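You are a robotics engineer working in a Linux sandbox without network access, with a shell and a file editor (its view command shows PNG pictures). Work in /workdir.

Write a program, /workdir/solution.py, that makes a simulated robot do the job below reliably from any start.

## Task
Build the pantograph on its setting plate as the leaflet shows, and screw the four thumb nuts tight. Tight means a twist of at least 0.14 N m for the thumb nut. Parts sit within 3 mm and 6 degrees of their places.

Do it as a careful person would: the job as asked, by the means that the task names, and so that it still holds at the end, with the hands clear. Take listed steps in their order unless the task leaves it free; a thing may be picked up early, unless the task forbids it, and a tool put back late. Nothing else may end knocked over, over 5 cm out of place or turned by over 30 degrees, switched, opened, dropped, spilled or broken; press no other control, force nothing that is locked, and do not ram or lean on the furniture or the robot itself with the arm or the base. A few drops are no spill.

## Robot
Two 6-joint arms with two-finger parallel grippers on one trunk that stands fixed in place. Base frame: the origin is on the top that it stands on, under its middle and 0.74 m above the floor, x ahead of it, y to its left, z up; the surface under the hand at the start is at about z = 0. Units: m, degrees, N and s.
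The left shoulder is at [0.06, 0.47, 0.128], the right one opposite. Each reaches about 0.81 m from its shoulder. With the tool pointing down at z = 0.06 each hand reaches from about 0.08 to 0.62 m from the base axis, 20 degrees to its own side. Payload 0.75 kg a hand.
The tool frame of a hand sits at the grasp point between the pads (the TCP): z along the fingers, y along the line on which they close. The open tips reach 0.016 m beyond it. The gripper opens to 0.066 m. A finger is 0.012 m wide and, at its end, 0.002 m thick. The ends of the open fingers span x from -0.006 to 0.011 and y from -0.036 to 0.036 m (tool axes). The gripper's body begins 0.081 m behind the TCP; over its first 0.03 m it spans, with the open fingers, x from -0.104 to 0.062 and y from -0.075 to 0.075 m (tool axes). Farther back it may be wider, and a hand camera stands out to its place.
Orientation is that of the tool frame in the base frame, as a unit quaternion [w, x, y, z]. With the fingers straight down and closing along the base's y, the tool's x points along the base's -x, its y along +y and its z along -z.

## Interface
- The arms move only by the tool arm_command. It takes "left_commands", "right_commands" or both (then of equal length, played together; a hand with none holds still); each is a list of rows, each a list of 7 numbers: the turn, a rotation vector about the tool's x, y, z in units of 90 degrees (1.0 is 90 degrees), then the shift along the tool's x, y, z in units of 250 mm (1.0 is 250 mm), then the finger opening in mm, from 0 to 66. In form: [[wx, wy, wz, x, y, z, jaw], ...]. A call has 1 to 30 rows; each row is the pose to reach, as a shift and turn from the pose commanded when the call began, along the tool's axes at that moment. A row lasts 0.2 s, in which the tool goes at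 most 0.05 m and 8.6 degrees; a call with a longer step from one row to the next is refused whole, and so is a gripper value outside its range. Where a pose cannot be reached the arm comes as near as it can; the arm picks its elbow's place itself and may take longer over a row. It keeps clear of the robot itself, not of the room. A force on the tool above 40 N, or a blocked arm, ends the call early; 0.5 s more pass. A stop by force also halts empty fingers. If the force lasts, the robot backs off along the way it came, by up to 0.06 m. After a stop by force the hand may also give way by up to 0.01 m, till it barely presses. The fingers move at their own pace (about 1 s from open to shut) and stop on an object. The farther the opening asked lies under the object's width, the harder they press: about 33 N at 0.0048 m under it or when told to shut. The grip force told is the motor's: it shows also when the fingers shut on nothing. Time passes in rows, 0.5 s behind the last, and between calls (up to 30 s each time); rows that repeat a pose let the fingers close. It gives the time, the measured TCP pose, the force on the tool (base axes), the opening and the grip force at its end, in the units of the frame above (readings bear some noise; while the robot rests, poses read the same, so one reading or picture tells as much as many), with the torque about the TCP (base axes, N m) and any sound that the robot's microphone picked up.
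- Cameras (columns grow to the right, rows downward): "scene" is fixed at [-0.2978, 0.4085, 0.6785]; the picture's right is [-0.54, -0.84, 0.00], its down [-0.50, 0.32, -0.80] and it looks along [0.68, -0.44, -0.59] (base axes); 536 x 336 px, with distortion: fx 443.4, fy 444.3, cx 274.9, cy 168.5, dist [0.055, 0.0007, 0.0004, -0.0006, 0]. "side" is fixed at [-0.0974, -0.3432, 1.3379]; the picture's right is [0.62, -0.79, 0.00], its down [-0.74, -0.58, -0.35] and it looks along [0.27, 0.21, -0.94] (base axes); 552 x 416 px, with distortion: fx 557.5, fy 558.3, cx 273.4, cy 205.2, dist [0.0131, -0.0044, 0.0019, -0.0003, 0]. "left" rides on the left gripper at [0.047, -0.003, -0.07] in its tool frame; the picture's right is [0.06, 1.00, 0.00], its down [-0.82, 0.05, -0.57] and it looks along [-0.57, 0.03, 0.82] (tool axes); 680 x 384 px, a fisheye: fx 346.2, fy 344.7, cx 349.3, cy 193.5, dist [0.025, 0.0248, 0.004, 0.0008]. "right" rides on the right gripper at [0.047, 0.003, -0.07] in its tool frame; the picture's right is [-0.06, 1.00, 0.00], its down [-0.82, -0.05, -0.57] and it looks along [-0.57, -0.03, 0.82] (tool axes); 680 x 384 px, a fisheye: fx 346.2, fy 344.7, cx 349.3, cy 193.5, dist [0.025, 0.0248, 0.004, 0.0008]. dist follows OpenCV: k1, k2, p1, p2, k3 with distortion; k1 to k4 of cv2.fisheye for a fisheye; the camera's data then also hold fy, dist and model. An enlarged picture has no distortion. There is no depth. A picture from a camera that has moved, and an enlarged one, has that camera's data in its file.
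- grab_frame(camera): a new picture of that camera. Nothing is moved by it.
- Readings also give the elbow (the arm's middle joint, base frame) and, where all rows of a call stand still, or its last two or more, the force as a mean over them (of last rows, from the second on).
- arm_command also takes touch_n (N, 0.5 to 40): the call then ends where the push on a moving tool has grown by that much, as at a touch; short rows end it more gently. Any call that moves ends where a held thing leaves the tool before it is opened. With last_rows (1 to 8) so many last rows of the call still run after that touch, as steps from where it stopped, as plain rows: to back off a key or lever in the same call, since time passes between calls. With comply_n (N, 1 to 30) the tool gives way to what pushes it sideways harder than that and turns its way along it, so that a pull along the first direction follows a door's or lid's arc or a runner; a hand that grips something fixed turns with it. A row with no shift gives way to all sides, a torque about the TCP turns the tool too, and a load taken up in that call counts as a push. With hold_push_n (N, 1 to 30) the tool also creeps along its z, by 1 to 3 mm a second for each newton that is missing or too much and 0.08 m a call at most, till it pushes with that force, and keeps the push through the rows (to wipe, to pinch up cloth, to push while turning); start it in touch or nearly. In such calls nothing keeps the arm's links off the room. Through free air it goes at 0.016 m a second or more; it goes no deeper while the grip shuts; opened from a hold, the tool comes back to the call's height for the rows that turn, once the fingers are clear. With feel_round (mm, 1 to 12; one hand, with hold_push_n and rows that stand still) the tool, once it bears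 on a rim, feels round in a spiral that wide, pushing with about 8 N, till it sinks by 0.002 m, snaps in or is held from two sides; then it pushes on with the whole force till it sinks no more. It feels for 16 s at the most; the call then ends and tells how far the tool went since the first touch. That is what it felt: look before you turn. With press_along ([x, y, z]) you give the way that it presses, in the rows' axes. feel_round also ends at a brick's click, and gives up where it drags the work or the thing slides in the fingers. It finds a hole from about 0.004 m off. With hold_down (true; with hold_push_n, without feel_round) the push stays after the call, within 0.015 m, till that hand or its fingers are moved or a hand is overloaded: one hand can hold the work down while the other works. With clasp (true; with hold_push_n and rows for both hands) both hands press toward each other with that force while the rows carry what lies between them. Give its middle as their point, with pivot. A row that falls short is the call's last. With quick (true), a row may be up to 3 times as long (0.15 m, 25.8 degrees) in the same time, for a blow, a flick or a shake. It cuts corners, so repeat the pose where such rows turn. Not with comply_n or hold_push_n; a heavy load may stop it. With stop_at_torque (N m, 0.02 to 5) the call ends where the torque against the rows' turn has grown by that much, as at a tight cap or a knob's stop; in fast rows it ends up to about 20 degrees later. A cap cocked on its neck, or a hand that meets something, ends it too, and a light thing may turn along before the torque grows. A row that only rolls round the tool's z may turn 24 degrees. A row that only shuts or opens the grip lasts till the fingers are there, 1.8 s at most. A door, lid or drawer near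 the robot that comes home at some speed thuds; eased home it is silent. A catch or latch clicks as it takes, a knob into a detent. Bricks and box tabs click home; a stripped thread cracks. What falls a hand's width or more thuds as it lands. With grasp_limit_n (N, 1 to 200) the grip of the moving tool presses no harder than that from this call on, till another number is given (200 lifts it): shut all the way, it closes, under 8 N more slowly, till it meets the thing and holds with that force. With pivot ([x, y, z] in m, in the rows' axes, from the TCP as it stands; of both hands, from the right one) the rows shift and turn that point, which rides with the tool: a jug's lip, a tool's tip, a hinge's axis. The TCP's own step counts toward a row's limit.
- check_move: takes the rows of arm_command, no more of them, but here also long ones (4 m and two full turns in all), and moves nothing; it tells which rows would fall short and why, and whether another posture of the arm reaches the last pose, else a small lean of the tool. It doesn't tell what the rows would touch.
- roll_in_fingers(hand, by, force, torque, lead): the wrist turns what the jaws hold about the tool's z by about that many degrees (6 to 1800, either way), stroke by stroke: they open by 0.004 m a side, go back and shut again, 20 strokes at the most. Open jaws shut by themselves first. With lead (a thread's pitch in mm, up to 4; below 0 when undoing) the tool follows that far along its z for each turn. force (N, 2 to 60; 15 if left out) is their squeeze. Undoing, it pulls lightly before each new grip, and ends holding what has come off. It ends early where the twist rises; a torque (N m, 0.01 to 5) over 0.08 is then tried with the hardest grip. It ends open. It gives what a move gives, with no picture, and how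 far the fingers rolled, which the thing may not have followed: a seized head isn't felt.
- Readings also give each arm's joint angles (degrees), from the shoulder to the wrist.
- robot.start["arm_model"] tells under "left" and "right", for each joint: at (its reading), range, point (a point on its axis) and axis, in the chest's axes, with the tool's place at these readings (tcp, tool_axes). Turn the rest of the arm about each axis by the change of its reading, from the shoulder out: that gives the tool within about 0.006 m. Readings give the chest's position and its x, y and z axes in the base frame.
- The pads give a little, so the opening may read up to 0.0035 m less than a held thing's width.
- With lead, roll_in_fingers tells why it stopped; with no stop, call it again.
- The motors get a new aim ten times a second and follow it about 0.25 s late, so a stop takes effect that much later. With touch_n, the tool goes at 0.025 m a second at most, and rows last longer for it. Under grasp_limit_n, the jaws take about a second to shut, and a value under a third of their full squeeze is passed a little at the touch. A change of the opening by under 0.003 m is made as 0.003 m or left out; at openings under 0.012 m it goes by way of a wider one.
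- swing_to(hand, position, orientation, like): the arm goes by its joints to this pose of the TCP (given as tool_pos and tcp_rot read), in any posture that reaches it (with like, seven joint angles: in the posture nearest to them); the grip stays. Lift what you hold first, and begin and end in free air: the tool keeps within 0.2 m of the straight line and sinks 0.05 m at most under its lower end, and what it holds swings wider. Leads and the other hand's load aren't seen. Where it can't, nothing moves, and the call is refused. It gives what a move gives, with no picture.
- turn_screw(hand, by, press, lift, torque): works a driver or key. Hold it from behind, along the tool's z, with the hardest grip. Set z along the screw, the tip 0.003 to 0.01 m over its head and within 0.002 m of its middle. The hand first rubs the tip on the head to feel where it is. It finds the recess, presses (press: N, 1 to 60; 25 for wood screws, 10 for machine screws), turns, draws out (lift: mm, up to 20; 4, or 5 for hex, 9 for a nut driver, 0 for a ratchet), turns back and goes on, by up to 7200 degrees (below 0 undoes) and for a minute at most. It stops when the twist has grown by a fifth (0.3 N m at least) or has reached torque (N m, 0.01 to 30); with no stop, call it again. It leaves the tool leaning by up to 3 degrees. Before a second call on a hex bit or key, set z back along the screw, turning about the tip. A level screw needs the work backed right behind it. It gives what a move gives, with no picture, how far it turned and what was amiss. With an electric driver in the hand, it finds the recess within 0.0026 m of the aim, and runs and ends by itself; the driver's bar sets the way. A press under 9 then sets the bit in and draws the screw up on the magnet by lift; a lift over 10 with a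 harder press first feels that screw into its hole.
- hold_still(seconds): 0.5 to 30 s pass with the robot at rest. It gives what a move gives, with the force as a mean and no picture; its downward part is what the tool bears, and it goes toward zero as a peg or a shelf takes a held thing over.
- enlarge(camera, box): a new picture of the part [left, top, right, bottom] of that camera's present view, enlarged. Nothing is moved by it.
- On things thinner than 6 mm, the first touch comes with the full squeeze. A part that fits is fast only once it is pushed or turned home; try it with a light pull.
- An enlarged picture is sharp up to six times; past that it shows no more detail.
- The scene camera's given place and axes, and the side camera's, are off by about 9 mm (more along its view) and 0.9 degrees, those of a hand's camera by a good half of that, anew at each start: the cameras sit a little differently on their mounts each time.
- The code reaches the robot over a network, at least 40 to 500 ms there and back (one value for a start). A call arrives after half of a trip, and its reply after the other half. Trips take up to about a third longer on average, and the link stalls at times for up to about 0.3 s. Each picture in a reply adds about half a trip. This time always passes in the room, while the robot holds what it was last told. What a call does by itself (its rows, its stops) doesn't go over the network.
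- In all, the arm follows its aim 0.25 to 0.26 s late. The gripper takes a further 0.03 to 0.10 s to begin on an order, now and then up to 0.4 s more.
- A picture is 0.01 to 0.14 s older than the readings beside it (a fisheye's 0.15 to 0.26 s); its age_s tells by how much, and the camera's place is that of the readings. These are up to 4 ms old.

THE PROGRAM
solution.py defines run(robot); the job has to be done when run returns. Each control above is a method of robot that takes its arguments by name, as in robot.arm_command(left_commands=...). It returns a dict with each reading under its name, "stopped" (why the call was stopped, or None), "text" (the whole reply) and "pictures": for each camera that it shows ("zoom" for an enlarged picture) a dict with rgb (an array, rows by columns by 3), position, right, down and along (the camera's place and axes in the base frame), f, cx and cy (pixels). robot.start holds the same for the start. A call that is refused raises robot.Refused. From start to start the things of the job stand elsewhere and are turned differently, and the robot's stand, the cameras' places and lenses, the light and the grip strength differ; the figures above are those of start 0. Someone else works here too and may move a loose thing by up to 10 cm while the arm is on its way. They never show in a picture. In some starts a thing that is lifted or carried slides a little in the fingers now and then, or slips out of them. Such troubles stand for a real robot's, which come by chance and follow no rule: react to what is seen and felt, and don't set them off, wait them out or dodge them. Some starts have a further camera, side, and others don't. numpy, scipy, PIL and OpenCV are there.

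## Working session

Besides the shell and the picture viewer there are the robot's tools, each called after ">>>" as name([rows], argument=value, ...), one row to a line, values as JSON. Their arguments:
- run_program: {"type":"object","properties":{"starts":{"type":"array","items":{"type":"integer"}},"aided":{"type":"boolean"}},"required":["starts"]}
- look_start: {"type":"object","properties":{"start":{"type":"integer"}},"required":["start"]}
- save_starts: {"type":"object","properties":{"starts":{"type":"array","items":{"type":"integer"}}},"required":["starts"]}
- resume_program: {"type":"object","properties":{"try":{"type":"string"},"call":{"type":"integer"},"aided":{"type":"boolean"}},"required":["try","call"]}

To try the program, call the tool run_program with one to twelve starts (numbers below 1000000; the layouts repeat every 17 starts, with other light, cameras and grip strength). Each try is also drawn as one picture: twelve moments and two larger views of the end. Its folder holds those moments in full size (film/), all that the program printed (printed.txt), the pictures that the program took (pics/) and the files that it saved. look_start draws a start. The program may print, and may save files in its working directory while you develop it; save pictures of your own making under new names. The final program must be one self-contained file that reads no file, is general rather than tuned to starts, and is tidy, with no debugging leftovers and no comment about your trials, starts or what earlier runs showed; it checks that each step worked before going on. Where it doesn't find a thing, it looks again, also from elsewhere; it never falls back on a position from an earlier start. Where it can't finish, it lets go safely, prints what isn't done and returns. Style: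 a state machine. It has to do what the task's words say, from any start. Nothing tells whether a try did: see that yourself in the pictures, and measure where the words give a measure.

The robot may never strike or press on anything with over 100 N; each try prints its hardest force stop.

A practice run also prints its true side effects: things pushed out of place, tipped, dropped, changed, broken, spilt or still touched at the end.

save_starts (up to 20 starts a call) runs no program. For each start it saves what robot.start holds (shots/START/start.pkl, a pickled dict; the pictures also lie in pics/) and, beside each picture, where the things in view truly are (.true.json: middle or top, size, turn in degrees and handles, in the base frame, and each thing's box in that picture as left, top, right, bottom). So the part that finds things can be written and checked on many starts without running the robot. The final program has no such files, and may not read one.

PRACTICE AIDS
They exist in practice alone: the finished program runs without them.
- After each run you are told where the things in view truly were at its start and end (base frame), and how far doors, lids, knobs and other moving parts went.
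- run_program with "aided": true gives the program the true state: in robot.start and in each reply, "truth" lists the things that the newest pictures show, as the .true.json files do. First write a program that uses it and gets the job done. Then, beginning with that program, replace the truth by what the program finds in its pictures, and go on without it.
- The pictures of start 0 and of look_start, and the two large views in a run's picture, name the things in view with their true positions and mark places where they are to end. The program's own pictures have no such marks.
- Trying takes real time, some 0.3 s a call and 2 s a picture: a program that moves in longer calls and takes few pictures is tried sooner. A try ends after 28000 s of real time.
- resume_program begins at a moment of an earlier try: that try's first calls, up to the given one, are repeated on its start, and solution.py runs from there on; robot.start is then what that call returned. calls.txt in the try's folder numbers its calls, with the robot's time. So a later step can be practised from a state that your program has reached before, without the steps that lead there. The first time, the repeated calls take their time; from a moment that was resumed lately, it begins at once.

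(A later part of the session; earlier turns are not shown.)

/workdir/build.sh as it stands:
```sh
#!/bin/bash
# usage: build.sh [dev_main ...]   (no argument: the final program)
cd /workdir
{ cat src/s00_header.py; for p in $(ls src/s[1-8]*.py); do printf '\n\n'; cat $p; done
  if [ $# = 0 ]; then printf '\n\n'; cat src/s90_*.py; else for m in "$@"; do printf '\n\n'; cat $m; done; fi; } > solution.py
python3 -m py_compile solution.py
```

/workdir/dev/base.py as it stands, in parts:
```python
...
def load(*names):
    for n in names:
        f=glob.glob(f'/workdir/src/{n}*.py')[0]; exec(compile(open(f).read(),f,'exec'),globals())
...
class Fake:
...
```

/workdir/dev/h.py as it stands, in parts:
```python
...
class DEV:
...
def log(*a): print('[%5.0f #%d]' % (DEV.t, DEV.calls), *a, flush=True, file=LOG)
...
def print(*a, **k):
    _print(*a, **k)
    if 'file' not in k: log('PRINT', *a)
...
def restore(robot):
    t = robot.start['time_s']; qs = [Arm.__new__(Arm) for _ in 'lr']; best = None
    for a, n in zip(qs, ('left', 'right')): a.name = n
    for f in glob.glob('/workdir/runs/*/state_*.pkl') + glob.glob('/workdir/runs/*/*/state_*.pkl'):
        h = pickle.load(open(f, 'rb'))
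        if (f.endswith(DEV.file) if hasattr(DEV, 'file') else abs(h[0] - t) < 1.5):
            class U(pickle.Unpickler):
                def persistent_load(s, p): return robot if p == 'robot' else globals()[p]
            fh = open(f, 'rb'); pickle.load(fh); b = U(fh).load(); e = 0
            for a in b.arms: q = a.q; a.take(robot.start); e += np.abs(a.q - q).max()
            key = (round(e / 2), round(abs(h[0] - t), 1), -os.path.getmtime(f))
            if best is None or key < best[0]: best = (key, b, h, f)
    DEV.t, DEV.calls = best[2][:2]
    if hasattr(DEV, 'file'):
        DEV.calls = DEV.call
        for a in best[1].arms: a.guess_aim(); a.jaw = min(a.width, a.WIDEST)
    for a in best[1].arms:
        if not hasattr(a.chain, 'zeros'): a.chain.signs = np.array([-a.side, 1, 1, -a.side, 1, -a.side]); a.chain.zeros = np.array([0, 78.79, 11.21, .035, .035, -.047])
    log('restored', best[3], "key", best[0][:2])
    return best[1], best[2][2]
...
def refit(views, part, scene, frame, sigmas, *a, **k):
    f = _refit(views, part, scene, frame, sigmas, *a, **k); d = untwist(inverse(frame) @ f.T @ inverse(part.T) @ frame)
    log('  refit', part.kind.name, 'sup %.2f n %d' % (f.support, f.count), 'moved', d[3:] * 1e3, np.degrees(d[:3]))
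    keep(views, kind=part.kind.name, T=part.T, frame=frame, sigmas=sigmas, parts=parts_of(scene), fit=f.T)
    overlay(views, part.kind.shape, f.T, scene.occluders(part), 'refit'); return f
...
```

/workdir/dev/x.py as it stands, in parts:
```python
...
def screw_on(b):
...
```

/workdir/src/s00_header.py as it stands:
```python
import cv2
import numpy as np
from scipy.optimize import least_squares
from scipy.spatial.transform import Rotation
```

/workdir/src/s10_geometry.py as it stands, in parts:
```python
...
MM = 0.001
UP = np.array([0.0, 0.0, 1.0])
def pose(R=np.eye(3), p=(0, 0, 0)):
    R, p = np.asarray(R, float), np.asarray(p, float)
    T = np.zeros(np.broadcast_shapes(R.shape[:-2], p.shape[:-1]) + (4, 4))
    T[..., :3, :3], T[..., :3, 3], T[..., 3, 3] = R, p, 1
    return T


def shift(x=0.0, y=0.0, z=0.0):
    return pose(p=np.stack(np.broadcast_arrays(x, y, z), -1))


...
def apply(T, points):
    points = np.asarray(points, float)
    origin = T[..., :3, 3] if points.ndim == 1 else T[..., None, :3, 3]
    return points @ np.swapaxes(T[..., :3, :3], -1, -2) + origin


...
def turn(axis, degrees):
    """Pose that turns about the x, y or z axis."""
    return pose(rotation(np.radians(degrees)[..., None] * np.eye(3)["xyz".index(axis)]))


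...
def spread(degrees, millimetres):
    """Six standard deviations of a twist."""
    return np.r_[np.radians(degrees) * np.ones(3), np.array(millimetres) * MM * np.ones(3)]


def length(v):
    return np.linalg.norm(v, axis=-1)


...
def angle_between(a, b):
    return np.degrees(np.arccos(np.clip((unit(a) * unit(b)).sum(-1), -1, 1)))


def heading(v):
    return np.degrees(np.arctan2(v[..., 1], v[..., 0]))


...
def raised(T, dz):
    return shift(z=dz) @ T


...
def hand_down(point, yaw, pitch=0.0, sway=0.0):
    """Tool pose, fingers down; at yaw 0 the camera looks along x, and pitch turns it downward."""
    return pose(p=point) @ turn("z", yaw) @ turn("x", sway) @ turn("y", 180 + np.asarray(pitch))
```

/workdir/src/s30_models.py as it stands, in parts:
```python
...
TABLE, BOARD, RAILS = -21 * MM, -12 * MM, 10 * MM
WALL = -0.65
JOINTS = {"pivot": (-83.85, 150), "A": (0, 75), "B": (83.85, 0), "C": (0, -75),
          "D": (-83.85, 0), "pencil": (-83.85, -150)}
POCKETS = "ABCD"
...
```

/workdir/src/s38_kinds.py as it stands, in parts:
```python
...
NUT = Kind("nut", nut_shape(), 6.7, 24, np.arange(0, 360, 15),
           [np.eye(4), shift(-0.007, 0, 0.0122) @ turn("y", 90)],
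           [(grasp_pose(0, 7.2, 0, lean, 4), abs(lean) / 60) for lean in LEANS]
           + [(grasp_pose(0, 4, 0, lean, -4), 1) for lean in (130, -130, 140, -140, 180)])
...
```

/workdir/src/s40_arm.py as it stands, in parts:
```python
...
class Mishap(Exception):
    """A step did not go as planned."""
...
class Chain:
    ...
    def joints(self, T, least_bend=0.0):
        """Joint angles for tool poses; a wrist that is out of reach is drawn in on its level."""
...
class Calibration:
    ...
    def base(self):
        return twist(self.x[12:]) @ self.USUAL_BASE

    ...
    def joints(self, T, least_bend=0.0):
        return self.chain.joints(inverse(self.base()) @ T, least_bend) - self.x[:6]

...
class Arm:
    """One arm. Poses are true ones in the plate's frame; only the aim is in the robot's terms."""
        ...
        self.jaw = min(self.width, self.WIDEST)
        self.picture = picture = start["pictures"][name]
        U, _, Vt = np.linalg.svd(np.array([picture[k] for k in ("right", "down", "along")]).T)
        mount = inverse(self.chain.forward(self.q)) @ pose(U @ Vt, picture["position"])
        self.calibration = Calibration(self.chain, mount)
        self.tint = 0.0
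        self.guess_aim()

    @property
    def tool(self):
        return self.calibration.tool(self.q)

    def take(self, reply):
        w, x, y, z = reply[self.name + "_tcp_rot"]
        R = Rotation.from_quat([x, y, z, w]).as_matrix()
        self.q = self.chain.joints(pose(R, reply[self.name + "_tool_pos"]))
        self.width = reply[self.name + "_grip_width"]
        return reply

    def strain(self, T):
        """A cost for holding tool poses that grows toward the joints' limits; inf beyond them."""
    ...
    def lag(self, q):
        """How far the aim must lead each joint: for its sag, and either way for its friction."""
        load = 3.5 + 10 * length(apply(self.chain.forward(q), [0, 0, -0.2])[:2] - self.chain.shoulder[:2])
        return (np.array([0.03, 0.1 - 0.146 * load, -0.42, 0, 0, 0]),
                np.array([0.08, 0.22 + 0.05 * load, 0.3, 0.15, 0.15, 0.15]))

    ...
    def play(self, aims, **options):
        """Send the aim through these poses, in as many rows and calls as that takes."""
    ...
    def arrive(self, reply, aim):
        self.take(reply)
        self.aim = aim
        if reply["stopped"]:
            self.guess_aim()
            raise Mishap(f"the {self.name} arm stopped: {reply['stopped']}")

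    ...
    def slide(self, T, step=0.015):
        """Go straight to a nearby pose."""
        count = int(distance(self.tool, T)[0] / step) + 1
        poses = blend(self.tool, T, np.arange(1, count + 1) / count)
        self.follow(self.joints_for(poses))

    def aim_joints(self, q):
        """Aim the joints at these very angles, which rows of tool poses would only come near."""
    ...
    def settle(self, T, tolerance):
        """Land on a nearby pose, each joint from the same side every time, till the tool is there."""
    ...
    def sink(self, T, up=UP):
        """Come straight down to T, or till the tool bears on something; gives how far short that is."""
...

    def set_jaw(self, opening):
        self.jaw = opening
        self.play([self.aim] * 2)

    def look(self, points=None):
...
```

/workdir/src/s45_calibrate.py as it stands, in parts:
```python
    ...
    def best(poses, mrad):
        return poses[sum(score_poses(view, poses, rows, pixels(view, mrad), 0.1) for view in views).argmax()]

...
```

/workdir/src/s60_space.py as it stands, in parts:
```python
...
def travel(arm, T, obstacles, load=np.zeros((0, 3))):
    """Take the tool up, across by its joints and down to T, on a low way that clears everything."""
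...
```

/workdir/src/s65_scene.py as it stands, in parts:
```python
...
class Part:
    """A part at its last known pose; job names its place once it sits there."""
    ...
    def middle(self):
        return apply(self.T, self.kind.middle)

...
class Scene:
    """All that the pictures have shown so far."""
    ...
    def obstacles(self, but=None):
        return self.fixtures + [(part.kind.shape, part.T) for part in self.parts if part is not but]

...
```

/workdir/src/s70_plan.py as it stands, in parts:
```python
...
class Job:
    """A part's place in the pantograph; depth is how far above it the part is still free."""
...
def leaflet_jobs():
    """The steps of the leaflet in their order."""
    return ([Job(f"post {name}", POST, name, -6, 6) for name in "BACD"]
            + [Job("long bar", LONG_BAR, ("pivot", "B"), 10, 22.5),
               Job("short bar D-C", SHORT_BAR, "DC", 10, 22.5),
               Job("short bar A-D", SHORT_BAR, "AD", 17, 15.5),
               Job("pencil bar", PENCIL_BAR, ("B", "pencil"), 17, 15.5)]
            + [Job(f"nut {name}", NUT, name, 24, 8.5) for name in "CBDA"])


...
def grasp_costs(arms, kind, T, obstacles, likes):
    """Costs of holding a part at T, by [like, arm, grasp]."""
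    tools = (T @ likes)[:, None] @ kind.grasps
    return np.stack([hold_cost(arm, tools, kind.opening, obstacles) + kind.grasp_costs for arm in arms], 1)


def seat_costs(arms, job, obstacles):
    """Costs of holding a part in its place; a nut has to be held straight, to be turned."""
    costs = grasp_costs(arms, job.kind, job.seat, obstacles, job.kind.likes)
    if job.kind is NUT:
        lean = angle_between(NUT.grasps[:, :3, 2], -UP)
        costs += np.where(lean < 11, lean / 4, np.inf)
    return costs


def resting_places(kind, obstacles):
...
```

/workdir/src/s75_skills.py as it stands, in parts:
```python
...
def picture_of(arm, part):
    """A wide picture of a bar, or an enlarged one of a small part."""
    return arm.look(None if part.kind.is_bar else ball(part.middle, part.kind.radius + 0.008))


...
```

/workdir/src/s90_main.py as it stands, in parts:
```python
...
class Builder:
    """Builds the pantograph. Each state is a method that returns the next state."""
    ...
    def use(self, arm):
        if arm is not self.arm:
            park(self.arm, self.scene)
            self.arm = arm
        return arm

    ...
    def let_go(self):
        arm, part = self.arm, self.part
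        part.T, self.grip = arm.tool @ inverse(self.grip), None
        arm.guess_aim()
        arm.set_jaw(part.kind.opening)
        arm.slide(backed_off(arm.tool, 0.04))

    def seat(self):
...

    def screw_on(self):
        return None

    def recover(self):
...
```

```bash
cd /workdir; H=380 ./mont runs/028_start7/n0419*.jpg runs/028_start7/n0423*.jpg runs/028_start7/n0453*.jpg runs/029_start7/n0475*.jpg runs/029_start7/n0477*.jpg runs/029_start7/n0489*.jpg runs/029_start7/n0495*.jpg runs/029_start7/n0505*.jpg
```

```text
(no output)
```

View /workdir/tmp/a.png

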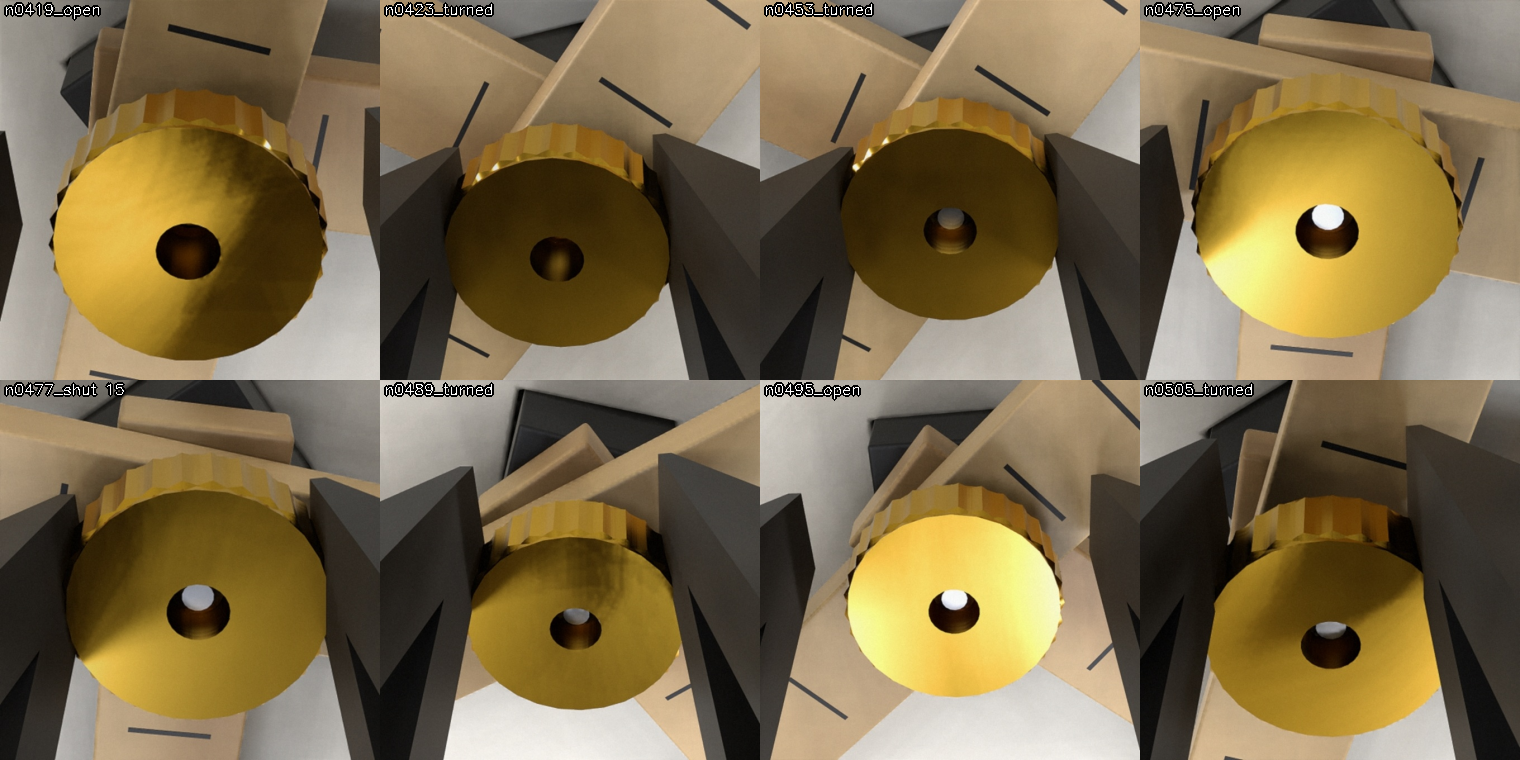

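```bash
cd /workdir
cat > dev/a17.py <<'EOF'
exec(open('/workdir/dev/base.py').read())
for n in sorted(int(d) for d in os.listdir('/workdir/shots')):
    r=Fake(n); arms=[Arm(r,s) for s in ('left','right')]
    tr=json.load(open(glob.glob(f'/workdir/shots/{n}/pics/*scene.true.json')[0])) if glob.glob(f'/workdir/shots/{n}/pics/*scene.true.json') else None
    if tr is None: print(n, os.listdir(f'/workdir/shots/{n}')); continue
    tr = tr if isinstance(tr,list) else tr.get('things',tr)
    p=[t for t in tr if t['name']=='setting plate'][0]
    P=shift(p['centre'][0],p['centre'][1],.021)@turn('z',p['yaw']+90)
    out=[]
    for name in 'ABCD':
        x=apply(P,np.r_[JOINTS[name],32]*MM)
        for a in arms:
            d=length((x-a.chain.shoulder)[:2]); h=heading(x-a.chain.shoulder); L=np.arange(0,25,.25)
            q=a.chain.joints(hand_down(x,h+0*L,-L)@shift(z=-.011))
            out.append('%s%s %.0f (%4.1f %4.1f)'%(name,a.name[0],d*1e3,L[(q[:,2]>12).argmax()],L[(q[:,2]>20).argmax()]))
    print(n,' '.join(out))
print(a.chain.links,a.chain.shoulder)
EOF
python3 dev/a17.py
```

```text
0 Al 530 ( 0.0  0.0) Ar 582 ( 0.0  0.5) Bl 636 (13.2 15.0) Br 585 ( 0.0  1.2) Cl 667 (21.5 23.2) Cr 472 ( 0.0  0.0) Dl 569 ( 0.0  0.0) Dr 472 ( 0.0  0.0)
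1 Al 521 ( 0.0  0.0) Ar 590 ( 1.0  2.5) Bl 632 (12.2 13.8) Br 570 ( 0.0  0.0) Cl 645 (15.5 17.2) Cr 460 ( 0.0  0.0) Dl 539 ( 0.0  0.0) Dr 488 ( 0.0  0.0)
2 Al 472 ( 0.0  0.0) Ar 627 (11.0 12.5) Bl 583 ( 0.0  0.5) Br 604 ( 4.5  6.2) Cl 596 ( 2.8  4.2) Cr 495 ( 0.0  0.0) Dl 491 ( 0.0  0.0) Dr 526 ( 0.0  0.0)
3 Al 492 ( 0.0  0.0) Ar 598 ( 3.2  4.8) Bl 600 ( 3.5  5.2) Br 586 ( 0.0  1.5) Cl 625 (10.2 11.8) Cr 475 ( 0.0  0.0) Dl 525 ( 0.0  0.0) Dr 493 ( 0.0  0.0)
4 Al 468 ( 0.0  0.0) Ar 638 (13.8 15.5) Bl 579 ( 0.0  0.0) Br 619 ( 8.5 10.2) Cl 594 ( 2.0  3.5) Cr 509 ( 0.0  0.0) Dl 489 ( 0.0  0.0) Dr 535 ( 0.0  0.0)
5 Al 447 ( 0.0  0.0) Ar 639 (14.0 15.5) Bl 557 ( 0.0  0.0) Br 617 ( 8.2  9.8) Cl 575 ( 0.0  0.0) Cr 508 ( 0.0  0.0) Dl 472 ( 0.0  0.0) Dr 537 ( 0.0  0.0)
6 Al 437 ( 0.0  0.0) Ar 663 (20.5 22.0) Bl 548 ( 0.0  0.0) Br 643 (15.0 16.8) Cl 564 ( 0.0  0.0) Cr 533 ( 0.0  0.0) Dl 460 ( 0.0  0.0) Dr 560 ( 0.0  0.0)
7 Al 446 ( 0.0  0.0) Ar 649 (16.8 18.2) Bl 557 ( 0.0  0.0) Br 628 (11.0 12.8) Cl 573 ( 0.0  0.0) Cr 518 ( 0.0  0.0) Dl 469 ( 0.0  0.0) Dr 547 ( 0.0  0.0)
8 Al 512 ( 0.0  0.0) Ar 582 ( 0.0  0.5) Bl 620 ( 9.0 10.8) Br 572 ( 0.0  0.0) Cl 645 (15.5 17.2) Cr 460 ( 0.0  0.0) Dl 544 ( 0.0  0.0) Dr 476 ( 0.0  0.0)
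9 Al 489 ( 0.0  0.0) Ar 601 ( 3.8  5.5) Bl 597 ( 2.8  4.2) Br 590 ( 1.0  2.8) Cl 623 ( 9.8 11.5) Cr 479 ( 0.0  0.0) Dl 524 ( 0.0  0.0) Dr 494 ( 0.0  0.0)
10 Al 484 ( 0.0  0.0) Ar 623 ( 9.8 11.5) Bl 596 ( 2.5  4.2) Br 596 ( 2.5  4.2) Cl 605 ( 4.8  6.5) Cr 488 ( 0.0  0.0) Dl 497 ( 0.0  0.0) Dr 524 ( 0.0  0.0)
11 Al 519 ( 0.0  0.0) Ar 574 ( 0.0  0.0) Bl 628 (11.0 12.8) Br 560 ( 0.0  0.0) Cl 650 (17.0 18.8) Cr 449 ( 0.0  0.0) Dl 549 ( 0.0  0.0) Dr 469 ( 0.0  0.0)
12 Al 483 ( 0.0  0.0) Ar 597 ( 3.0  4.5) Bl 589 ( 0.8  2.2) Br 589 ( 0.8  2.2) Cl 620 ( 9.0 10.5) Cr 477 ( 0.0  0.0) Dl 523 ( 0.0  0.0) Dr 490 ( 0.0  0.0)
13 Al 511 ( 0.0  0.0) Ar 597 ( 2.8  4.5) Bl 622 ( 9.5 11.0) Br 577 ( 0.0  0.0) Cl 636 (13.2 14.8) Cr 467 ( 0.0  0.0) Dl 531 ( 0.0  0.0) Dr 494 ( 0.0  0.0)
14 Al 473 ( 0.0  0.0) Ar 631 (12.0 13.5) Bl 584 ( 0.0  1.0) Br 608 ( 5.8  7.2) Cl 597 ( 2.8  4.5) Cr 499 ( 0.0  0.0) Dl 491 ( 0.0  0.0) Dr 530 ( 0.0  0.0)
15 Al 519 ( 0.0  0.0) Ar 516 ( 0.0  0.0) Bl 618 ( 8.5 10.0) Br 508 ( 0.0  0.0) Cl 663 (20.5 22.0) Cr 396 ( 0.0  0.0) Dl 574 ( 0.0  0.0) Dr 409 ( 0.0  0.0)
16 Al 476 ( 0.0  0.0) Ar 615 ( 7.5  9.0) Bl 583 ( 0.0  0.8) Br 606 ( 5.2  7.0) Cl 611 ( 6.5  8.2) Cr 495 ( 0.0  0.0) Dl 512 ( 0.0  0.0) Dr 507 ( 0.0  0.0)
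17 Al 530 ( 0.0  0.0) Ar 582 ( 0.0  0.2) Bl 637 (13.5 15.0) Br 585 ( 0.0  1.0) Cl 668 (21.5 23.2) Cr 472 ( 0.0  0.0) Dl 570 ( 0.0  0.0) Dr 472 ( 0.0  0.0)
18 Al 521 ( 0.0  0.0) Ar 590 ( 1.0  2.5) Bl 632 (12.2 13.8) Br 570 ( 0.0  0.0) Cl 645 (15.5 17.2) Cr 460 ( 0.0  0.0) Dl 539 ( 0.0  0.0) Dr 488 ( 0.0  0.0)
21 Al 468 ( 0.0  0.0) Ar 638 (13.8 15.2) Bl 579 ( 0.0  0.0) Br 618 ( 8.5 10.2) Cl 594 ( 2.0  3.8) Cr 509 ( 0.0  0.0) Dl 489 ( 0.0  0.0) Dr 535 ( 0.0  0.0)
27 Al 484 ( 0.0  0.0) Ar 623 ( 9.8 11.5) Bl 596 ( 2.5  4.2) Br 596 ( 2.5  4.0) Cl 605 ( 4.8  6.5) Cr 488 ( 0.0  0.0) Dl 497 ( 0.0  0.0) Dr 524 ( 0.0  0.0)
30 Al 511 ( 0.0  0.0) Ar 597 ( 2.8  4.5) Bl 622 ( 9.5 11.0) Br 577 ( 0.0  0.0) Cl 636 (13.2 14.8) Cr 467 ( 0.0  0.0) Dl 531 ( 0.0  0.0) Dr 495 ( 0.0  0.0)
34 Al 530 ( 0.0  0.0) Ar 582 ( 0.0  0.2) Bl 637 (13.5 15.0) Br 584 ( 0.0  1.0) Cl 668 (21.8 23.2) Cr 472 ( 0.0  0.0) Dl 570 ( 0.0  0.0) Dr 472 ( 0.0  0.0)
35 Al 521 ( 0.0  0.0) Ar 590 ( 1.0  2.5) Bl 632 (12.2 13.8) Br 570 ( 0.0  0.0) Cl 645 (15.8 17.2) Cr 460 ( 0.0  0.0) Dl 539 ( 0.0  0.0) Dr 488 ( 0.0  0.0)
100 Al 518 ( 0.0  0.0) Ar 516 ( 0.0  0.0) Bl 618 ( 8.5 10.0) Br 508 ( 0.0  0.0) Cl 663 (20.5 22.0) Cr 396 ( 0.0  0.0) Dl 574 ( 0.0  0.0) Dr 409 ( 0.0  0.0)
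1001 Al 519 ( 0.0  0.0) Ar 516 ( 0.0  0.0) Bl 618 ( 8.5 10.0) Br 509 ( 0.0  0.0) Cl 663 (20.5 22.0) Cr 396 ( 0.0  0.0) Dl 574 ( 0.0  0.0) Dr 409 ( 0.0  0.0)
50003 Al 437 ( 0.0  0.0) Ar 663 (20.2 22.0) Bl 548 ( 0.0  0.0) Br 643 (15.0 16.5) Cl 564 ( 0.0  0.0) Cr 533 ( 0.0  0.0) Dl 460 ( 0.0  0.0) Dr 560 ( 0.0  0.0)
[0.31 0.3  0.2 ] [ 0.06 -0.47  0.13]
```

```bash
cd /workdir; python3 - <<'EOF'
s=open('src/s40_arm.py').read()
s=s.replace('''    def set_jaw(self, opening):
        self.jaw = opening
        self.play([self.aim] * 2)
''','''    def set_jaw(self, opening, force=200):
        self.jaw = opening
        self.play([self.aim] * 2, grasp_limit_n=force)

    def roll(self, degrees, step, torque):
        """Roll the wrist on; gives whether the torque against it grew by so much, which ends the roll."""
        angles = np.arange(step, degrees + step / 2, step)
        rows = [[0, 0, angle / 90, 0, 0, 0, self.jaw / MM] for angle in angles.tolist()]
        reply = self.robot.arm_command(**{self.name + "_commands": rows}, stop_at_torque=torque)
        met = "torque" in (reply["stopped"] or "")
        self.arrive({**reply, "stopped": None} if met else reply, self.aim @ turn("z", angles[-1]))
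        return met
''')
s=s.replace('''    def take(self, reply):''','''    @property
    def shoulder(self):
        return apply(self.calibration.base(), self.chain.shoulder)

    def take(self, reply):''')
open('src/s40_arm.py','w').write(s)

s=open('src/s70_plan.py').read()
s=s.replace('''            + [Job(f"nut {name}", NUT, name, 24, 8.5) for name in "CBDA"])''','''            + [Job(f"nut {name}", NUT, name, 29, 3.3) for name in "CBDA"])''')
s=s.replace('''    """Costs of holding a part in its place; a nut has to be held straight, to be turned."""
    costs = grasp_costs(arms, job.kind, job.seat, obstacles, job.kind.likes)
    if job.kind is NUT:
        lean = angle_between(NUT.grasps[:, :3, 2], -UP)
        costs += np.where(lean < 11, lean / 4, np.inf)
    return costs
''','''    return grasp_costs(arms, job.kind, job.seat, obstacles, job.kind.likes)
''')
open('src/s70_plan.py','w').write(s)

s=open('src/s30_models.py').read()
s=s.replace('''WALL = -0.65
''','''WALL = -0.65
NUT_SEAT, PITCH = 24 * MM, 0.8 * MM
''')
open('src/s30_models.py','w').write(s)

s=open('src/s75_skills.py').read()
s+='''

STROKE_ANGLE = 308


def turning_pose(arm, nut):
    """Tool pose at the start of a stroke: tips just over the bar, no more lean than the reach needs."""
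    point = np.r_[nut.middle[:2], NUT_SEAT + 8.5 * MM]
    tools = (hand_down(point, heading(point - arm.shoulder), -np.arange(0, 12, 0.5))
             @ shift(z=-11 * MM) @ turn("z", -STROKE_ANGLE / 2))
    bent = arm.calibration.joints(tools)[:, 2] > 19
    return tools[bent.argmax() if bent.any() else -1]


def stroke(arm, stance, force, degrees, step, torque):
    """Grip a nut, turn it, let go and turn back; gives the angle turned and whether the torque was met."""
    arm.set_jaw(0, force)
    if abs(arm.width - NUT.width) > 4 * MM:
        raise Mishap("the fingers did not close on the nut")
    begun = arm.q[5]
    met = arm.roll(degrees, step, torque)
    turned = arm.q[5] - begun
    arm.aim_joints(np.r_[stance[:5], arm.q[5]])
    arm.set_jaw(NUT.opening)
    arm.aim_joints(stance)
    return turned, met
'''
open('src/s75_skills.py','w').write(s)

s=open('src/s90_main.py').read()
s=s.replace('''            if job.kind is NUT:
                return self.screw_on
            if arm.sink(goal) < job.depth - 2.5 * MM:
                self.let_go()
                return self.verify
''','''            if arm.sink(goal) < max(job.depth - 2.5 * MM, job.depth / 2):
                self.let_go()
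                return self.reach_nut if job.kind is NUT else self.verify
''')
s=s.replace('''    def screw_on(self):
        return None
''','''    def sight_nut(self):
        """See where the nut is on its stud; gives the tool pose from which to turn it."""
        part = self.part
        part.T = pose(p=part.T[:3, 3])
        fit = refit([picture_of(self.arm, part)], part, self.scene, part.T, spread((1, 1, 0.1), (1.5, 1.5, 0.3)))
        if fit.support < 0.5:
            raise Mishap("the nut is not on its stud")
        part.T = fit.T
        return turning_pose(self.arm, part)

    def reach_nut(self):
        """Bring the open fingers of the nearer arm down round the nut."""
        part = self.part
        arm = self.use(min(self.arms, key=lambda arm: max(length((part.middle - arm.shoulder)[:2]), 0.55)
                           + MM * (arm is not self.arm)))
        arm.jaw = NUT.opening
        travel(arm, raised(turning_pose(arm, part), 0.035), self.scene.obstacles())
        tool = self.sight_nut()
        arm.settle(raised(tool, 0.016), 0.6 * MM)
        arm.sink(tool)
        self.stance = arm.q + arm.lag(arm.q)[0]
        arm.aim_joints(self.stance)
        return self.run_down

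    def centred(self):
        off = (self.arm.tool - self.sight_nut())[:3, 3]
        return length(off[:2]) < 1.8 * MM and abs(off[2]) < 1.8 * MM

    def run_down(self):
        """One long stroke with a light grip."""
        if not self.centred():
            return self.reach_nut
        turned, met = stroke(self.arm, self.stance, 14, STROKE_ANGLE, 14, 0.12)
        self.part.T = raised(self.part.T, -PITCH * turned / 360)
        return self.tighten if met else self.run_down

    def tighten(self):
        """One short, slow stroke with a firm grip, up to well over the twist that is asked."""
        if not self.centred():
            return self.reach_nut
        if not stroke(self.arm, self.stance, 26, 40, 2, 0.22)[1]:
            return self.run_down
        self.arm.slide(raised(self.arm.tool, 0.04))
        self.job.seat[2, 3] = NUT_SEAT
        return self.verify
''')
open('src/s90_main.py','w').write(s)

s=open('dev/h.py').read()
s+='''
def _tip(a): return ((apply(a.tool, [0, 0, .016]) - np.r_[DEV.b.part.middle[:2], NUT_SEAT]) * 1e3).round(1)
_roll = Arm.roll
def roll(a, *k):
    t0, w0, j = _tip(a), a.width, a.q[5]; m0 = DEV.last[a.name + '_torque'][2]; r = _roll(a, *k); L = DEV.last
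    log('  roll', t0, '->', _tip(a), 'by %.0f' % (a.q[5] - j), 'MET' if r else '', 'w %.1f %.1f' % (w0 * 1e3, a.width * 1e3), 'g', L[a.name + '_grip_force'], 'Mz', m0, L[a.name + '_torque'][2], L.get('sound', ''))
    return r
Arm.roll = roll
'''
open('dev/h.py','w').write(s)
open('dev/x.py','w').write('''_sn = Builder.sight_nut
def sight_nut(b):
    r = _sn(b)
    log('    true', [(t['centre'], t['yaw'], t['tilt']) for t in getattr(DEV, 'truth', []) if t['name'] == 'thumb nut' and t['centre'][2] > .04])
    return r
Builder.sight_nut = sight_nut
''')
EOF
./build.sh src/s90_main.py dev/h.py dev/x.py; grep -n "STROKE\b" src/*.py | head -3
```

```text
src/s20_vision.py:11:STROKE = (9.0, 9.0, 9.0)  # a thin dark line instead of a step
src/s20_vision.py:239:    return np.where(look[..., 0] == STROKE[0], stroke, np.where(look.any(-1), signed, plain))
src/s20_vision.py:270:    stroke = look[..., 0] == STROKE[0]
```

```bash
cd /workdir; python3 - <<'EOF'
s=open('dev/h.py').read()
s=s.replace("    log('restored',","""    for old, new in zip(best[1].jobs, leaflet_jobs()): old.__dict__ = {**new.__dict__, **old.__dict__, **({} if old.part else dict(seat=new.seat, depth=new.depth))}
    best[1].scene.__dict__ = {**Scene().__dict__, **best[1].scene.__dict__}
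    for p in best[1].scene.parts: p.__dict__ = {**Part(p.kind, p.T).__dict__, **p.__dict__}
    log('restored',""")
open('dev/h.py','w').write(s)
EOF
./build.sh src/s90_main.py dev/h.py dev/x.py
```

```text
(no output)
```

>>> resume_program(try="024_start7", call=387, aided=true)

```text
start 7: the program ran to its end; ended at 1381 s after 533 calls; force stops 0; side effects: panto nut1 is still touched; picture: runs/030_start7/film.png
truly, at the start (base frame, m): long bar middle [0.33, 0.373, 0.035], turned 1.0 degrees; short bar middle [0.332, 0.278, 0.035], turned 1.0 degrees; pencil bar middle [0.319, 0.325, 0.043], turned 1.0 degrees; short bar middle [0.329, 0.421, 0.035], turned 1.0 degrees; joint post middle [0.196, -0.191, 0.028], turned -174.0 degrees; joint post middle [0.327, -0.332, 0.028], turned 170.0 degrees; joint post middle [0.478, -0.335, 0.028], turned 16.0 degrees; joint post middle [0.349, -0.188, 0.028], turned -154.0 degrees; thumb nut middle [0.25, -0.333, 0.015], turned 105.0 degrees; thumb nut middle [0.138, -0.23, 0.006], turned -76.0 degrees; thumb nut middle [0.369, -0.34, 0.015], turned -126.0 degrees; thumb nut middle [0.408, -0.158, 0.015], turned -178.0 degrees; setting plate middle [0.336, 0.043, 0.026], turned -89.0 degrees; pantograph board middle [0.336, 0.043, 0.016], turned -89.0 degrees; pantograph leaflet middle [0.611, 0.07, 0.133], turned -87.0 degrees
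truly, at the end (base frame, m): long bar middle [0.334, 0.118, 0.057], turned -43.0 degrees; short bar middle [0.295, 0.078, 0.061], turned 46.0 degrees; pencil bar middle [0.338, -0.041, 0.057], turned -134.0 degrees; short bar middle [0.297, -0.001, 0.046], turned -43.0 degrees; joint post middle [0.338, -0.039, 0.041], turned 179.0 degrees; joint post middle [0.334, 0.119, 0.057], turned -113.0 degrees; joint post middle [0.257, 0.038, 0.05], turned 100.0 degrees; joint post middle [0.416, 0.041, 0.048], turned -86.0 degrees; thumb nut middle [0.338, -0.04, 0.058], turned 114.0 degrees; thumb nut middle [0.334, 0.118, 0.073], turned -38.0 degrees; thumb nut middle [0.257, 0.037, 0.067], turned -68.0 degrees; thumb nut middle [0.416, 0.04, 0.065], turned -157.0 degrees; setting plate middle [0.338, 0.042, 0.026], turned -90.0 degrees; pantograph board middle [0.336, 0.043, 0.016], turned -89.0 degrees; pantograph leaflet middle [0.611, 0.07, 0.133], turned -87.0 degrees
run_down: the left arm stopped: stopped in row 8 (left hand): the held thing left the tool; the commanded pose is now the measured one
reach_nut: the nut is not on its stud
seat: the nut A does not go into its place
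```

```bash
cd /workdir; ./lg "" 200 | head -120
```

```text
[ 556 #387] restored /workdir/runs/025_start7/state_0387_inspect.pkl key (0, 0.0)
[ 556 #387] inspect nut C left w 65.7
[ 570 #395] locate nut sup 0.88 n 186 at [ -92.03 -373.92 -5.57] tilt 1.3 gap -0.4
[ 570 #395] plan nut C right part [ -92.03 -373.92 -12. ] [-0. -0. 12.9] lean 0 FINAL
[ 570 #395] pick nut C right w 65.7
[ 578 #398] refit nut sup 0.91 n 93 moved [-0.23 0.26 -0.01] [-0.01 0.02 0. ]
[ 581 #402] settle 1.6,0.3,2.1 0.5,0.6,0.8 j2 129 rot [ 0.21 0.04 -0.13] F [0.5, 0.7, 4.0]
[ 585 #406] sink 0.3,0.6,7.8 -0.2,0.2,4.5 0.1,0.6,1.3 -0.1,0.6,-1.0 j2 130 rot [ 0.22 0.04 -0.12] F [0.0, -0.8, 4.5]
[ 587 #408] carry nut C right w 21.6
[ 590 #410] refit nut sup 0.90 n 63 moved [-1.65 0.45 0.26] [ 0.12 -0.45 0. ]
[ 590 #410] seat nut C right w 21.6
[ 590 #411] plate at seat [-0.23 0.35 0.1 ] [ 0.05 -0.1 0.12]
[ 593 #413] settle 0.4,0.2,1.7 j2 54 rot [ 0.09 -0.24 -0.09] F [1.3, 2.2, 2.7]
[ 595 #416] sink 0.1,-0.3,5.6 0.1,-0.0,1.8 0.4,0.3,0.3 j2 55 rot [ 0.04 -0.13 0.07] F [1.5, 1.7, 4.6]
[ 598 #418] reach_nut nut C right w 35.7
[ 606 #421] refit nut sup 0.88 n 93 moved [ 0.12 -1.14 0.06] [-0.06 0. 0. ]
[ 606 #421] true [([0.337, -0.032, 0.056], 116.0, 0)]
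[ 607 #423] settle 0.4,0.2,2.6 j2 54 rot [ 0.23 -0.19 -0.25] F [1.3, 1.8, 3.3]
[ 612 #429] sink 0.5,0.4,14.9 0.7,0.5,11.3 0.6,0.0,7.7 0.4,0.5,4.5 0.6,0.6,0.8 0.6,0.2,-0.6 j2 56 rot [ 0.23 -0.19 -0.09] F [1.2, 1.6, 3.5]
[ 613 #430] run_down nut C right w 35.7
[ 613 #431] refit nut sup 0.84 n 93 moved [-0.17 -0.28 0.13] [-0.02 0.07 -0. ]
[ 613 #431] true [([0.337, -0.032, 0.056], 116.0, 0)]
[ 620 #433] roll [0.6 0.3 3.2] -> [-0.4 1.6 3.7] by 307 w 23.7 23.7 g 12.9 Mz 0.06 0.01 
[ 626 #436] run_down nut C right w 35.4
[ 626 #437] refit nut sup 0.85 n 93 moved [-0.16 0.58 -0.03] [ 0.06 -0.27 0. ]
[ 626 #437] true [([0.337, -0.032, 0.055], 169.0, 0)]
[ 634 #439] roll [-0.7 0.2 3. ] -> [-0.3 0.3 2.7] by 308 w 23.7 23.7 g 11.3 Mz 0.03 0.02 
[ 640 #442] run_down nut C right w 35.7
[ 640 #443] refit nut sup 0.81 n 93 moved [-0.21 0.14 -0.04] [ 0.16 -0.14 -0. ]
[ 640 #443] true [([0.337, -0.032, 0.054], -138.0, 0)]
[ 647 #445] roll [-0.2 -0.1 3. ] -> [-0.5 0.6 3.1] by 308 w 23.1 21.9 g 11.4 Mz 0.03 0.03 
[ 654 #448] run_down nut C right w 36.0
[ 654 #449] refit nut sup 0.85 n 93 moved [ 0.35 -0.1 0.05] [-0.02 0.22 0. ]
[ 654 #449] true [([0.337, -0.032, 0.054], -73.0, 0)]
[ 662 #451] roll [-0.1 0.2 3. ] -> [-0.2 0.3 3. ] by 308 w 22.5 22.5 g 12.3 Mz 0.04 0.03 
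[ 668 #454] run_down nut C right w 36.3
[ 668 #455] refit nut sup 0.88 n 93 moved [ 0.2 -0.1 -0.02] [0.05 0.03 0. ]
[ 668 #455] true [([0.337, -0.032, 0.053], -24.0, 0)]
[ 675 #457] roll [0.2 0.4 3. ] -> [-0.3 0.3 2.9] by 308 w 23.4 23.4 g 11.7 Mz 0.04 0.06 
[ 682 #460] run_down nut C right w 36.3
[ 682 #461] refit nut sup 0.87 n 93 moved [-0.02 0.03 -0. ] [ 0.03 -0.15 0. ]
[ 682 #461] true [([0.337, -0.032, 0.052], 29.0, 0)]
[ 689 #463] roll [-0.6 0.2 2.9] -> [-0.3 0.3 2.9] by 308 w 23.7 23.7 g 13.0 Mz 0.03 0.04 
[ 695 #466] run_down nut C right w 35.7
[ 695 #467] refit nut sup 0.89 n 93 moved [-0.19 0.11 -0.03] [ 0.05 -0.03 0. ]
[ 695 #467] true [([0.337, -0.032, 0.052], 82.0, 0)]
[ 703 #469] roll [-0.3 -0. 2.9] -> [-0.1 0.3 2.9] by 307 w 23.7 23.4 g 13.0 Mz 0.02 0.04 
[ 710 #472] run_down nut C right w 36.3
[ 710 #473] refit nut sup 0.88 n 93 moved [ 0.02 -0.12 -0.02] [0.06 0.06 0. ]
[ 710 #473] true [([0.337, -0.032, 0.051], 138.0, 0)]
[ 713 #475] roll [-0.2 0.2 2.9] -> [-0.2 0.1 3.4] by 23 MET w 22.2 22.2 g 11.9 Mz 0.03 -0.01 
[ 716 #478] tighten nut C right w 36.0
[ 716 #479] refit nut sup 0.89 n 93 moved [-0.39 -0.12 -0.06] [-0.03 -0.01 0. ]
[ 716 #479] true [([0.337, -0.032, 0.051], 125.0, 0)]
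[ 725 #481] roll [0.9 0.7 3.5] -> [1.4 0.3 4.2] by 36 MET w 23.4 21.9 g 25.8 Mz -0.03 0.03 
[ 730 #485] verify nut C right w 36.0
[ 731 #487] plate at seat [-0.61 0.1 0.3 ] [ 0.05 -0.13 -0.05]
[ 736 #490] plate at seat [-0.86 0.09 -0.05] [ 0.15 -0.23 -0.08]
[ 736 #490] refit nut sup 0.75 n 186 moved [0.27 0.08 0.66] [ 0.61 1.01 -0. ]
[ 736 #490] choose nut C right w 66.0
[ 736 #490] inspect nut B right w 66.0
[ 743 #495] locate nut sup 0.68 n 186 at [ 67.77 -201.25 -6.67] tilt 0.8 gap -1.5
[ 743 #495] plan nut B right part [ 67.77 -201.25 -12. ] [ -0. -0. -40.55] lean 20 FINAL
[ 743 #495] pick nut B right w 66.0
[ 749 #498] refit nut sup 0.90 n 93 moved [ 0.97 -0.53 -0.04] [-0.01 0.03 0. ]
[ 751 #500] settle 1.0,0.1,2.4 j2 95 rot [ 0.22 -0.02 -0.05] F [1.2, 0.5, 3.5]
[ 755 #505] sink 1.1,0.0,9.2 0.6,-0.4,5.6 0.8,-0.1,2.0 0.6,-0.4,0.8 0.7,-0.2,-0.8 j2 95 rot [-0.07 -0.05 0.28] F [1.0, 0.4, 3.5]
[ 758 #507] carry nut B right w 23.1
[ 761 #509] refit nut sup 1.00 n 66 moved [-0.48 0.37 0.76] [ 0.18 -0.37 -0.04]
[ 761 #509] seat nut B right w 23.1
[ 761 #510] plate at seat [-0.71 -0.64 0.37] [ 0.01 -0.06 -0.17]
[ 763 #512] settle -0.4,-0.2,2.0 j2 38 rot [ 0.01 -0.12 0.02] F [0.5, 1.8, 3.5]
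[ 764 #514] sink -0.3,0.4,6.0 -0.8,0.0,0.5 j2 39 rot [-0.15 -0.08 0.02] F [1.9, 2.7, 2.3]
[ 767 #516] reach_nut nut B right w 36.3
[ 780 #521] refit nut sup 0.85 n 93 moved [-0.1 -0.22 -0.06] [-0.32 -0.06 -0. ]
[ 780 #521] true [([0.337, -0.032, 0.051], 114.0, 0), ([0.419, 0.044, 0.056], -168.0, 0)]
[ 782 #523] settle -0.3,-0.4,2.9 j2 33 rot [-0.07 -0.26 0.02] F [1.0, -1.7, 2.7]
[ 786 #529] sink -0.3,-0.7,15.4 -0.5,-0.3,10.6 -0.4,-0.5,7.7 -0.1,-0.7,4.7 -0.4,-0.6,1.3 -0.7,-0.2,-1.1 j2 37 rot [-0.15 -0.2 -0.07] F [2.4, -2.2, 3.1]
[ 787 #530] run_down nut B left w 35.7
[ 787 #531] refit nut sup 0.87 n 93 moved [ 0.03 0.12 -0.07] [-0.21 -0.15 0. ]
[ 787 #531] true [([0.337, -0.032, 0.051], 114.0, 0), ([0.419, 0.044, 0.056], -168.0, 0)]
[ 794 #533] roll [-0.3 -0.4 2.3] -> [0.2 0.8 1.4] by 307 w 23.4 23.4 g 12.1 Mz 0.03 0.03 
[ 801 #536] run_down nut B left w 35.4
[ 801 #537] refit nut sup 0.86 n 93 moved [-0.09 0.43 -0.13] [-0.36 -0.12 -0. ]
[ 801 #537] true [([0.337, -0.032, 0.051], 114.0, 0), ([0.419, 0.044, 0.055], -115.0, 0)]
[ 808 #539] roll [ 0.5 -0.3 2.2] -> [-0.3 0.6 2.8] by 308 w 23.7 23.4 g 12.8 Mz 0.03 0.01 
[ 814 #542] run_down nut B left w 36.3
[ 814 #543] refit nut sup 0.86 n 93 moved [-0.23 -0.07 -0.14] [-0.35 -0.02 0. ]
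[ 814 #543] true [([0.337, -0.032, 0.051], 114.0, 0), ([0.419, 0.044, 0.054], -59.0, 0)]
[ 822 #545] roll [0.7 0. 2.9] -> [ 1.2 -0. 3.9] by 307 w 21.9 21.9 g 12.6 Mz -0.02 0.03 
[ 829 #548] run_down nut B left w 36.0
[ 829 #549] refit nut sup 0.83 n 93 moved [ 0.52 0.19 -0.11] [-0.27 -0.1 0. ]
[ 829 #549] true [([0.337, -0.032, 0.051], 114.0, 0), ([0.419, 0.044, 0.054], -1.0, 0)]
[ 836 #551] roll [ 0.3 -0.1 3.6] -> [ 0.3 -0.4 4.9] by 308 w 22.5 22.2 g 12.8 Mz -0.01 0.04 
[ 844 #554] run_down nut B left w 36.3
[ 844 #555] refit nut sup 0.84 n 93 moved [-0.44 0.07 0.09] [ 0.04 0.08 -0. ]
[ 844 #555] true [([0.337, -0.032, 0.051], 114.0, 0), ([0.419, 0.044, 0.053], 49.0, 0)]
[ 851 #557] roll [ 0.7 -0.7 3.4] -> [ 0.8 -0.2 3.3] by 308 w 23.1 22.8 g 13.4 Mz -0.02 0.07 
[ 858 #560] run_down nut B left w 35.7
[ 858 #561] refit nut sup 0.82 n 93 moved [ 0.19 -0.12 -0.06] [ 0.01 -0. -0. ]
[ 858 #561] true [([0.336, -0.032, 0.051], 114.0, 0), ([0.419, 0.044, 0.052], 99.0, 0)]
[ 865 #563] roll [ 0.4 -0.1 2.8] -> [ 0.5 -0.3 2.1] by 307 w 23.7 23.7 g 12.7 Mz 0.02 0.03 
[ 872 #566] run_down nut B left w 35.7
[ 872 #567] refit nut sup 0.87 n 93 moved [ 0.16 -0.25 0. ] [ 0.02 0.02 -0. ]
[ 872 #567] true [([0.337, -0.032, 0.051], 114.0, 0), ([0.419, 0.044, 0.052], 152.0, 0)]
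[ 879 #569] roll [ 0.4 -0.4 2.6] -> [0.6 0.3 3.7] by 307 w 23.7 23.4 g 12.0 Mz 0.01 0.05 
[ 886 #572] run_down nut B left w 35.7
[ 886 #573] refit nut sup 0.82 n 93 moved [0.15 0.14 0.07] [ 0.19 0.02 -0. ]
[ 886 #573] true [([0.336, -0.032, 0.051], 115.0, 0), ([0.419, 0.044, 0.051], -145.0, 0)]
[ 889 #575] roll [0.3 0. 3.8] -> [ 0.2 -0.3 3.8] by 18 MET w 22.2 22.2 g 12.8 Mz 0.0 0.03 
[ 892 #578] tighten nut B left w 36.0
[ 892 #579] refit nut sup 0.80 n 93 moved [-0.09 0.27 0.09] [ 0.14 0.05 -0. ]
[ 892 #579] true [([0.336, -0.032, 0.051], 115.0, 0), ([0.419, 0.044, 0.051], -158.0, 0)]
[ 899 #581] roll [-0.1 -0.2 4.1] -> [ 0.2 -0.2 4.1] by 23 MET w 23.1 21.9 g 21.2 Mz 0.0 0.07 
[ 904 #585] verify nut B left w 35.7
[ 906 #587] plate at seat [-0.64 -0.16 0.24] [-0.1 -0.06 -0.05]
[ 911 #590] plate at seat [-0.72 -0.08 0.13] [-0.06 -0.04 -0.07]
[ 911 #590] refit nut sup 0.83 n 186 moved [-0.44 -0.35 0.1 ] [-1.14 -0.28 -0. ]
[ 911 #590] choose nut B left w 65.7
[ 911 #590] inspect nut D left w 65.7
```

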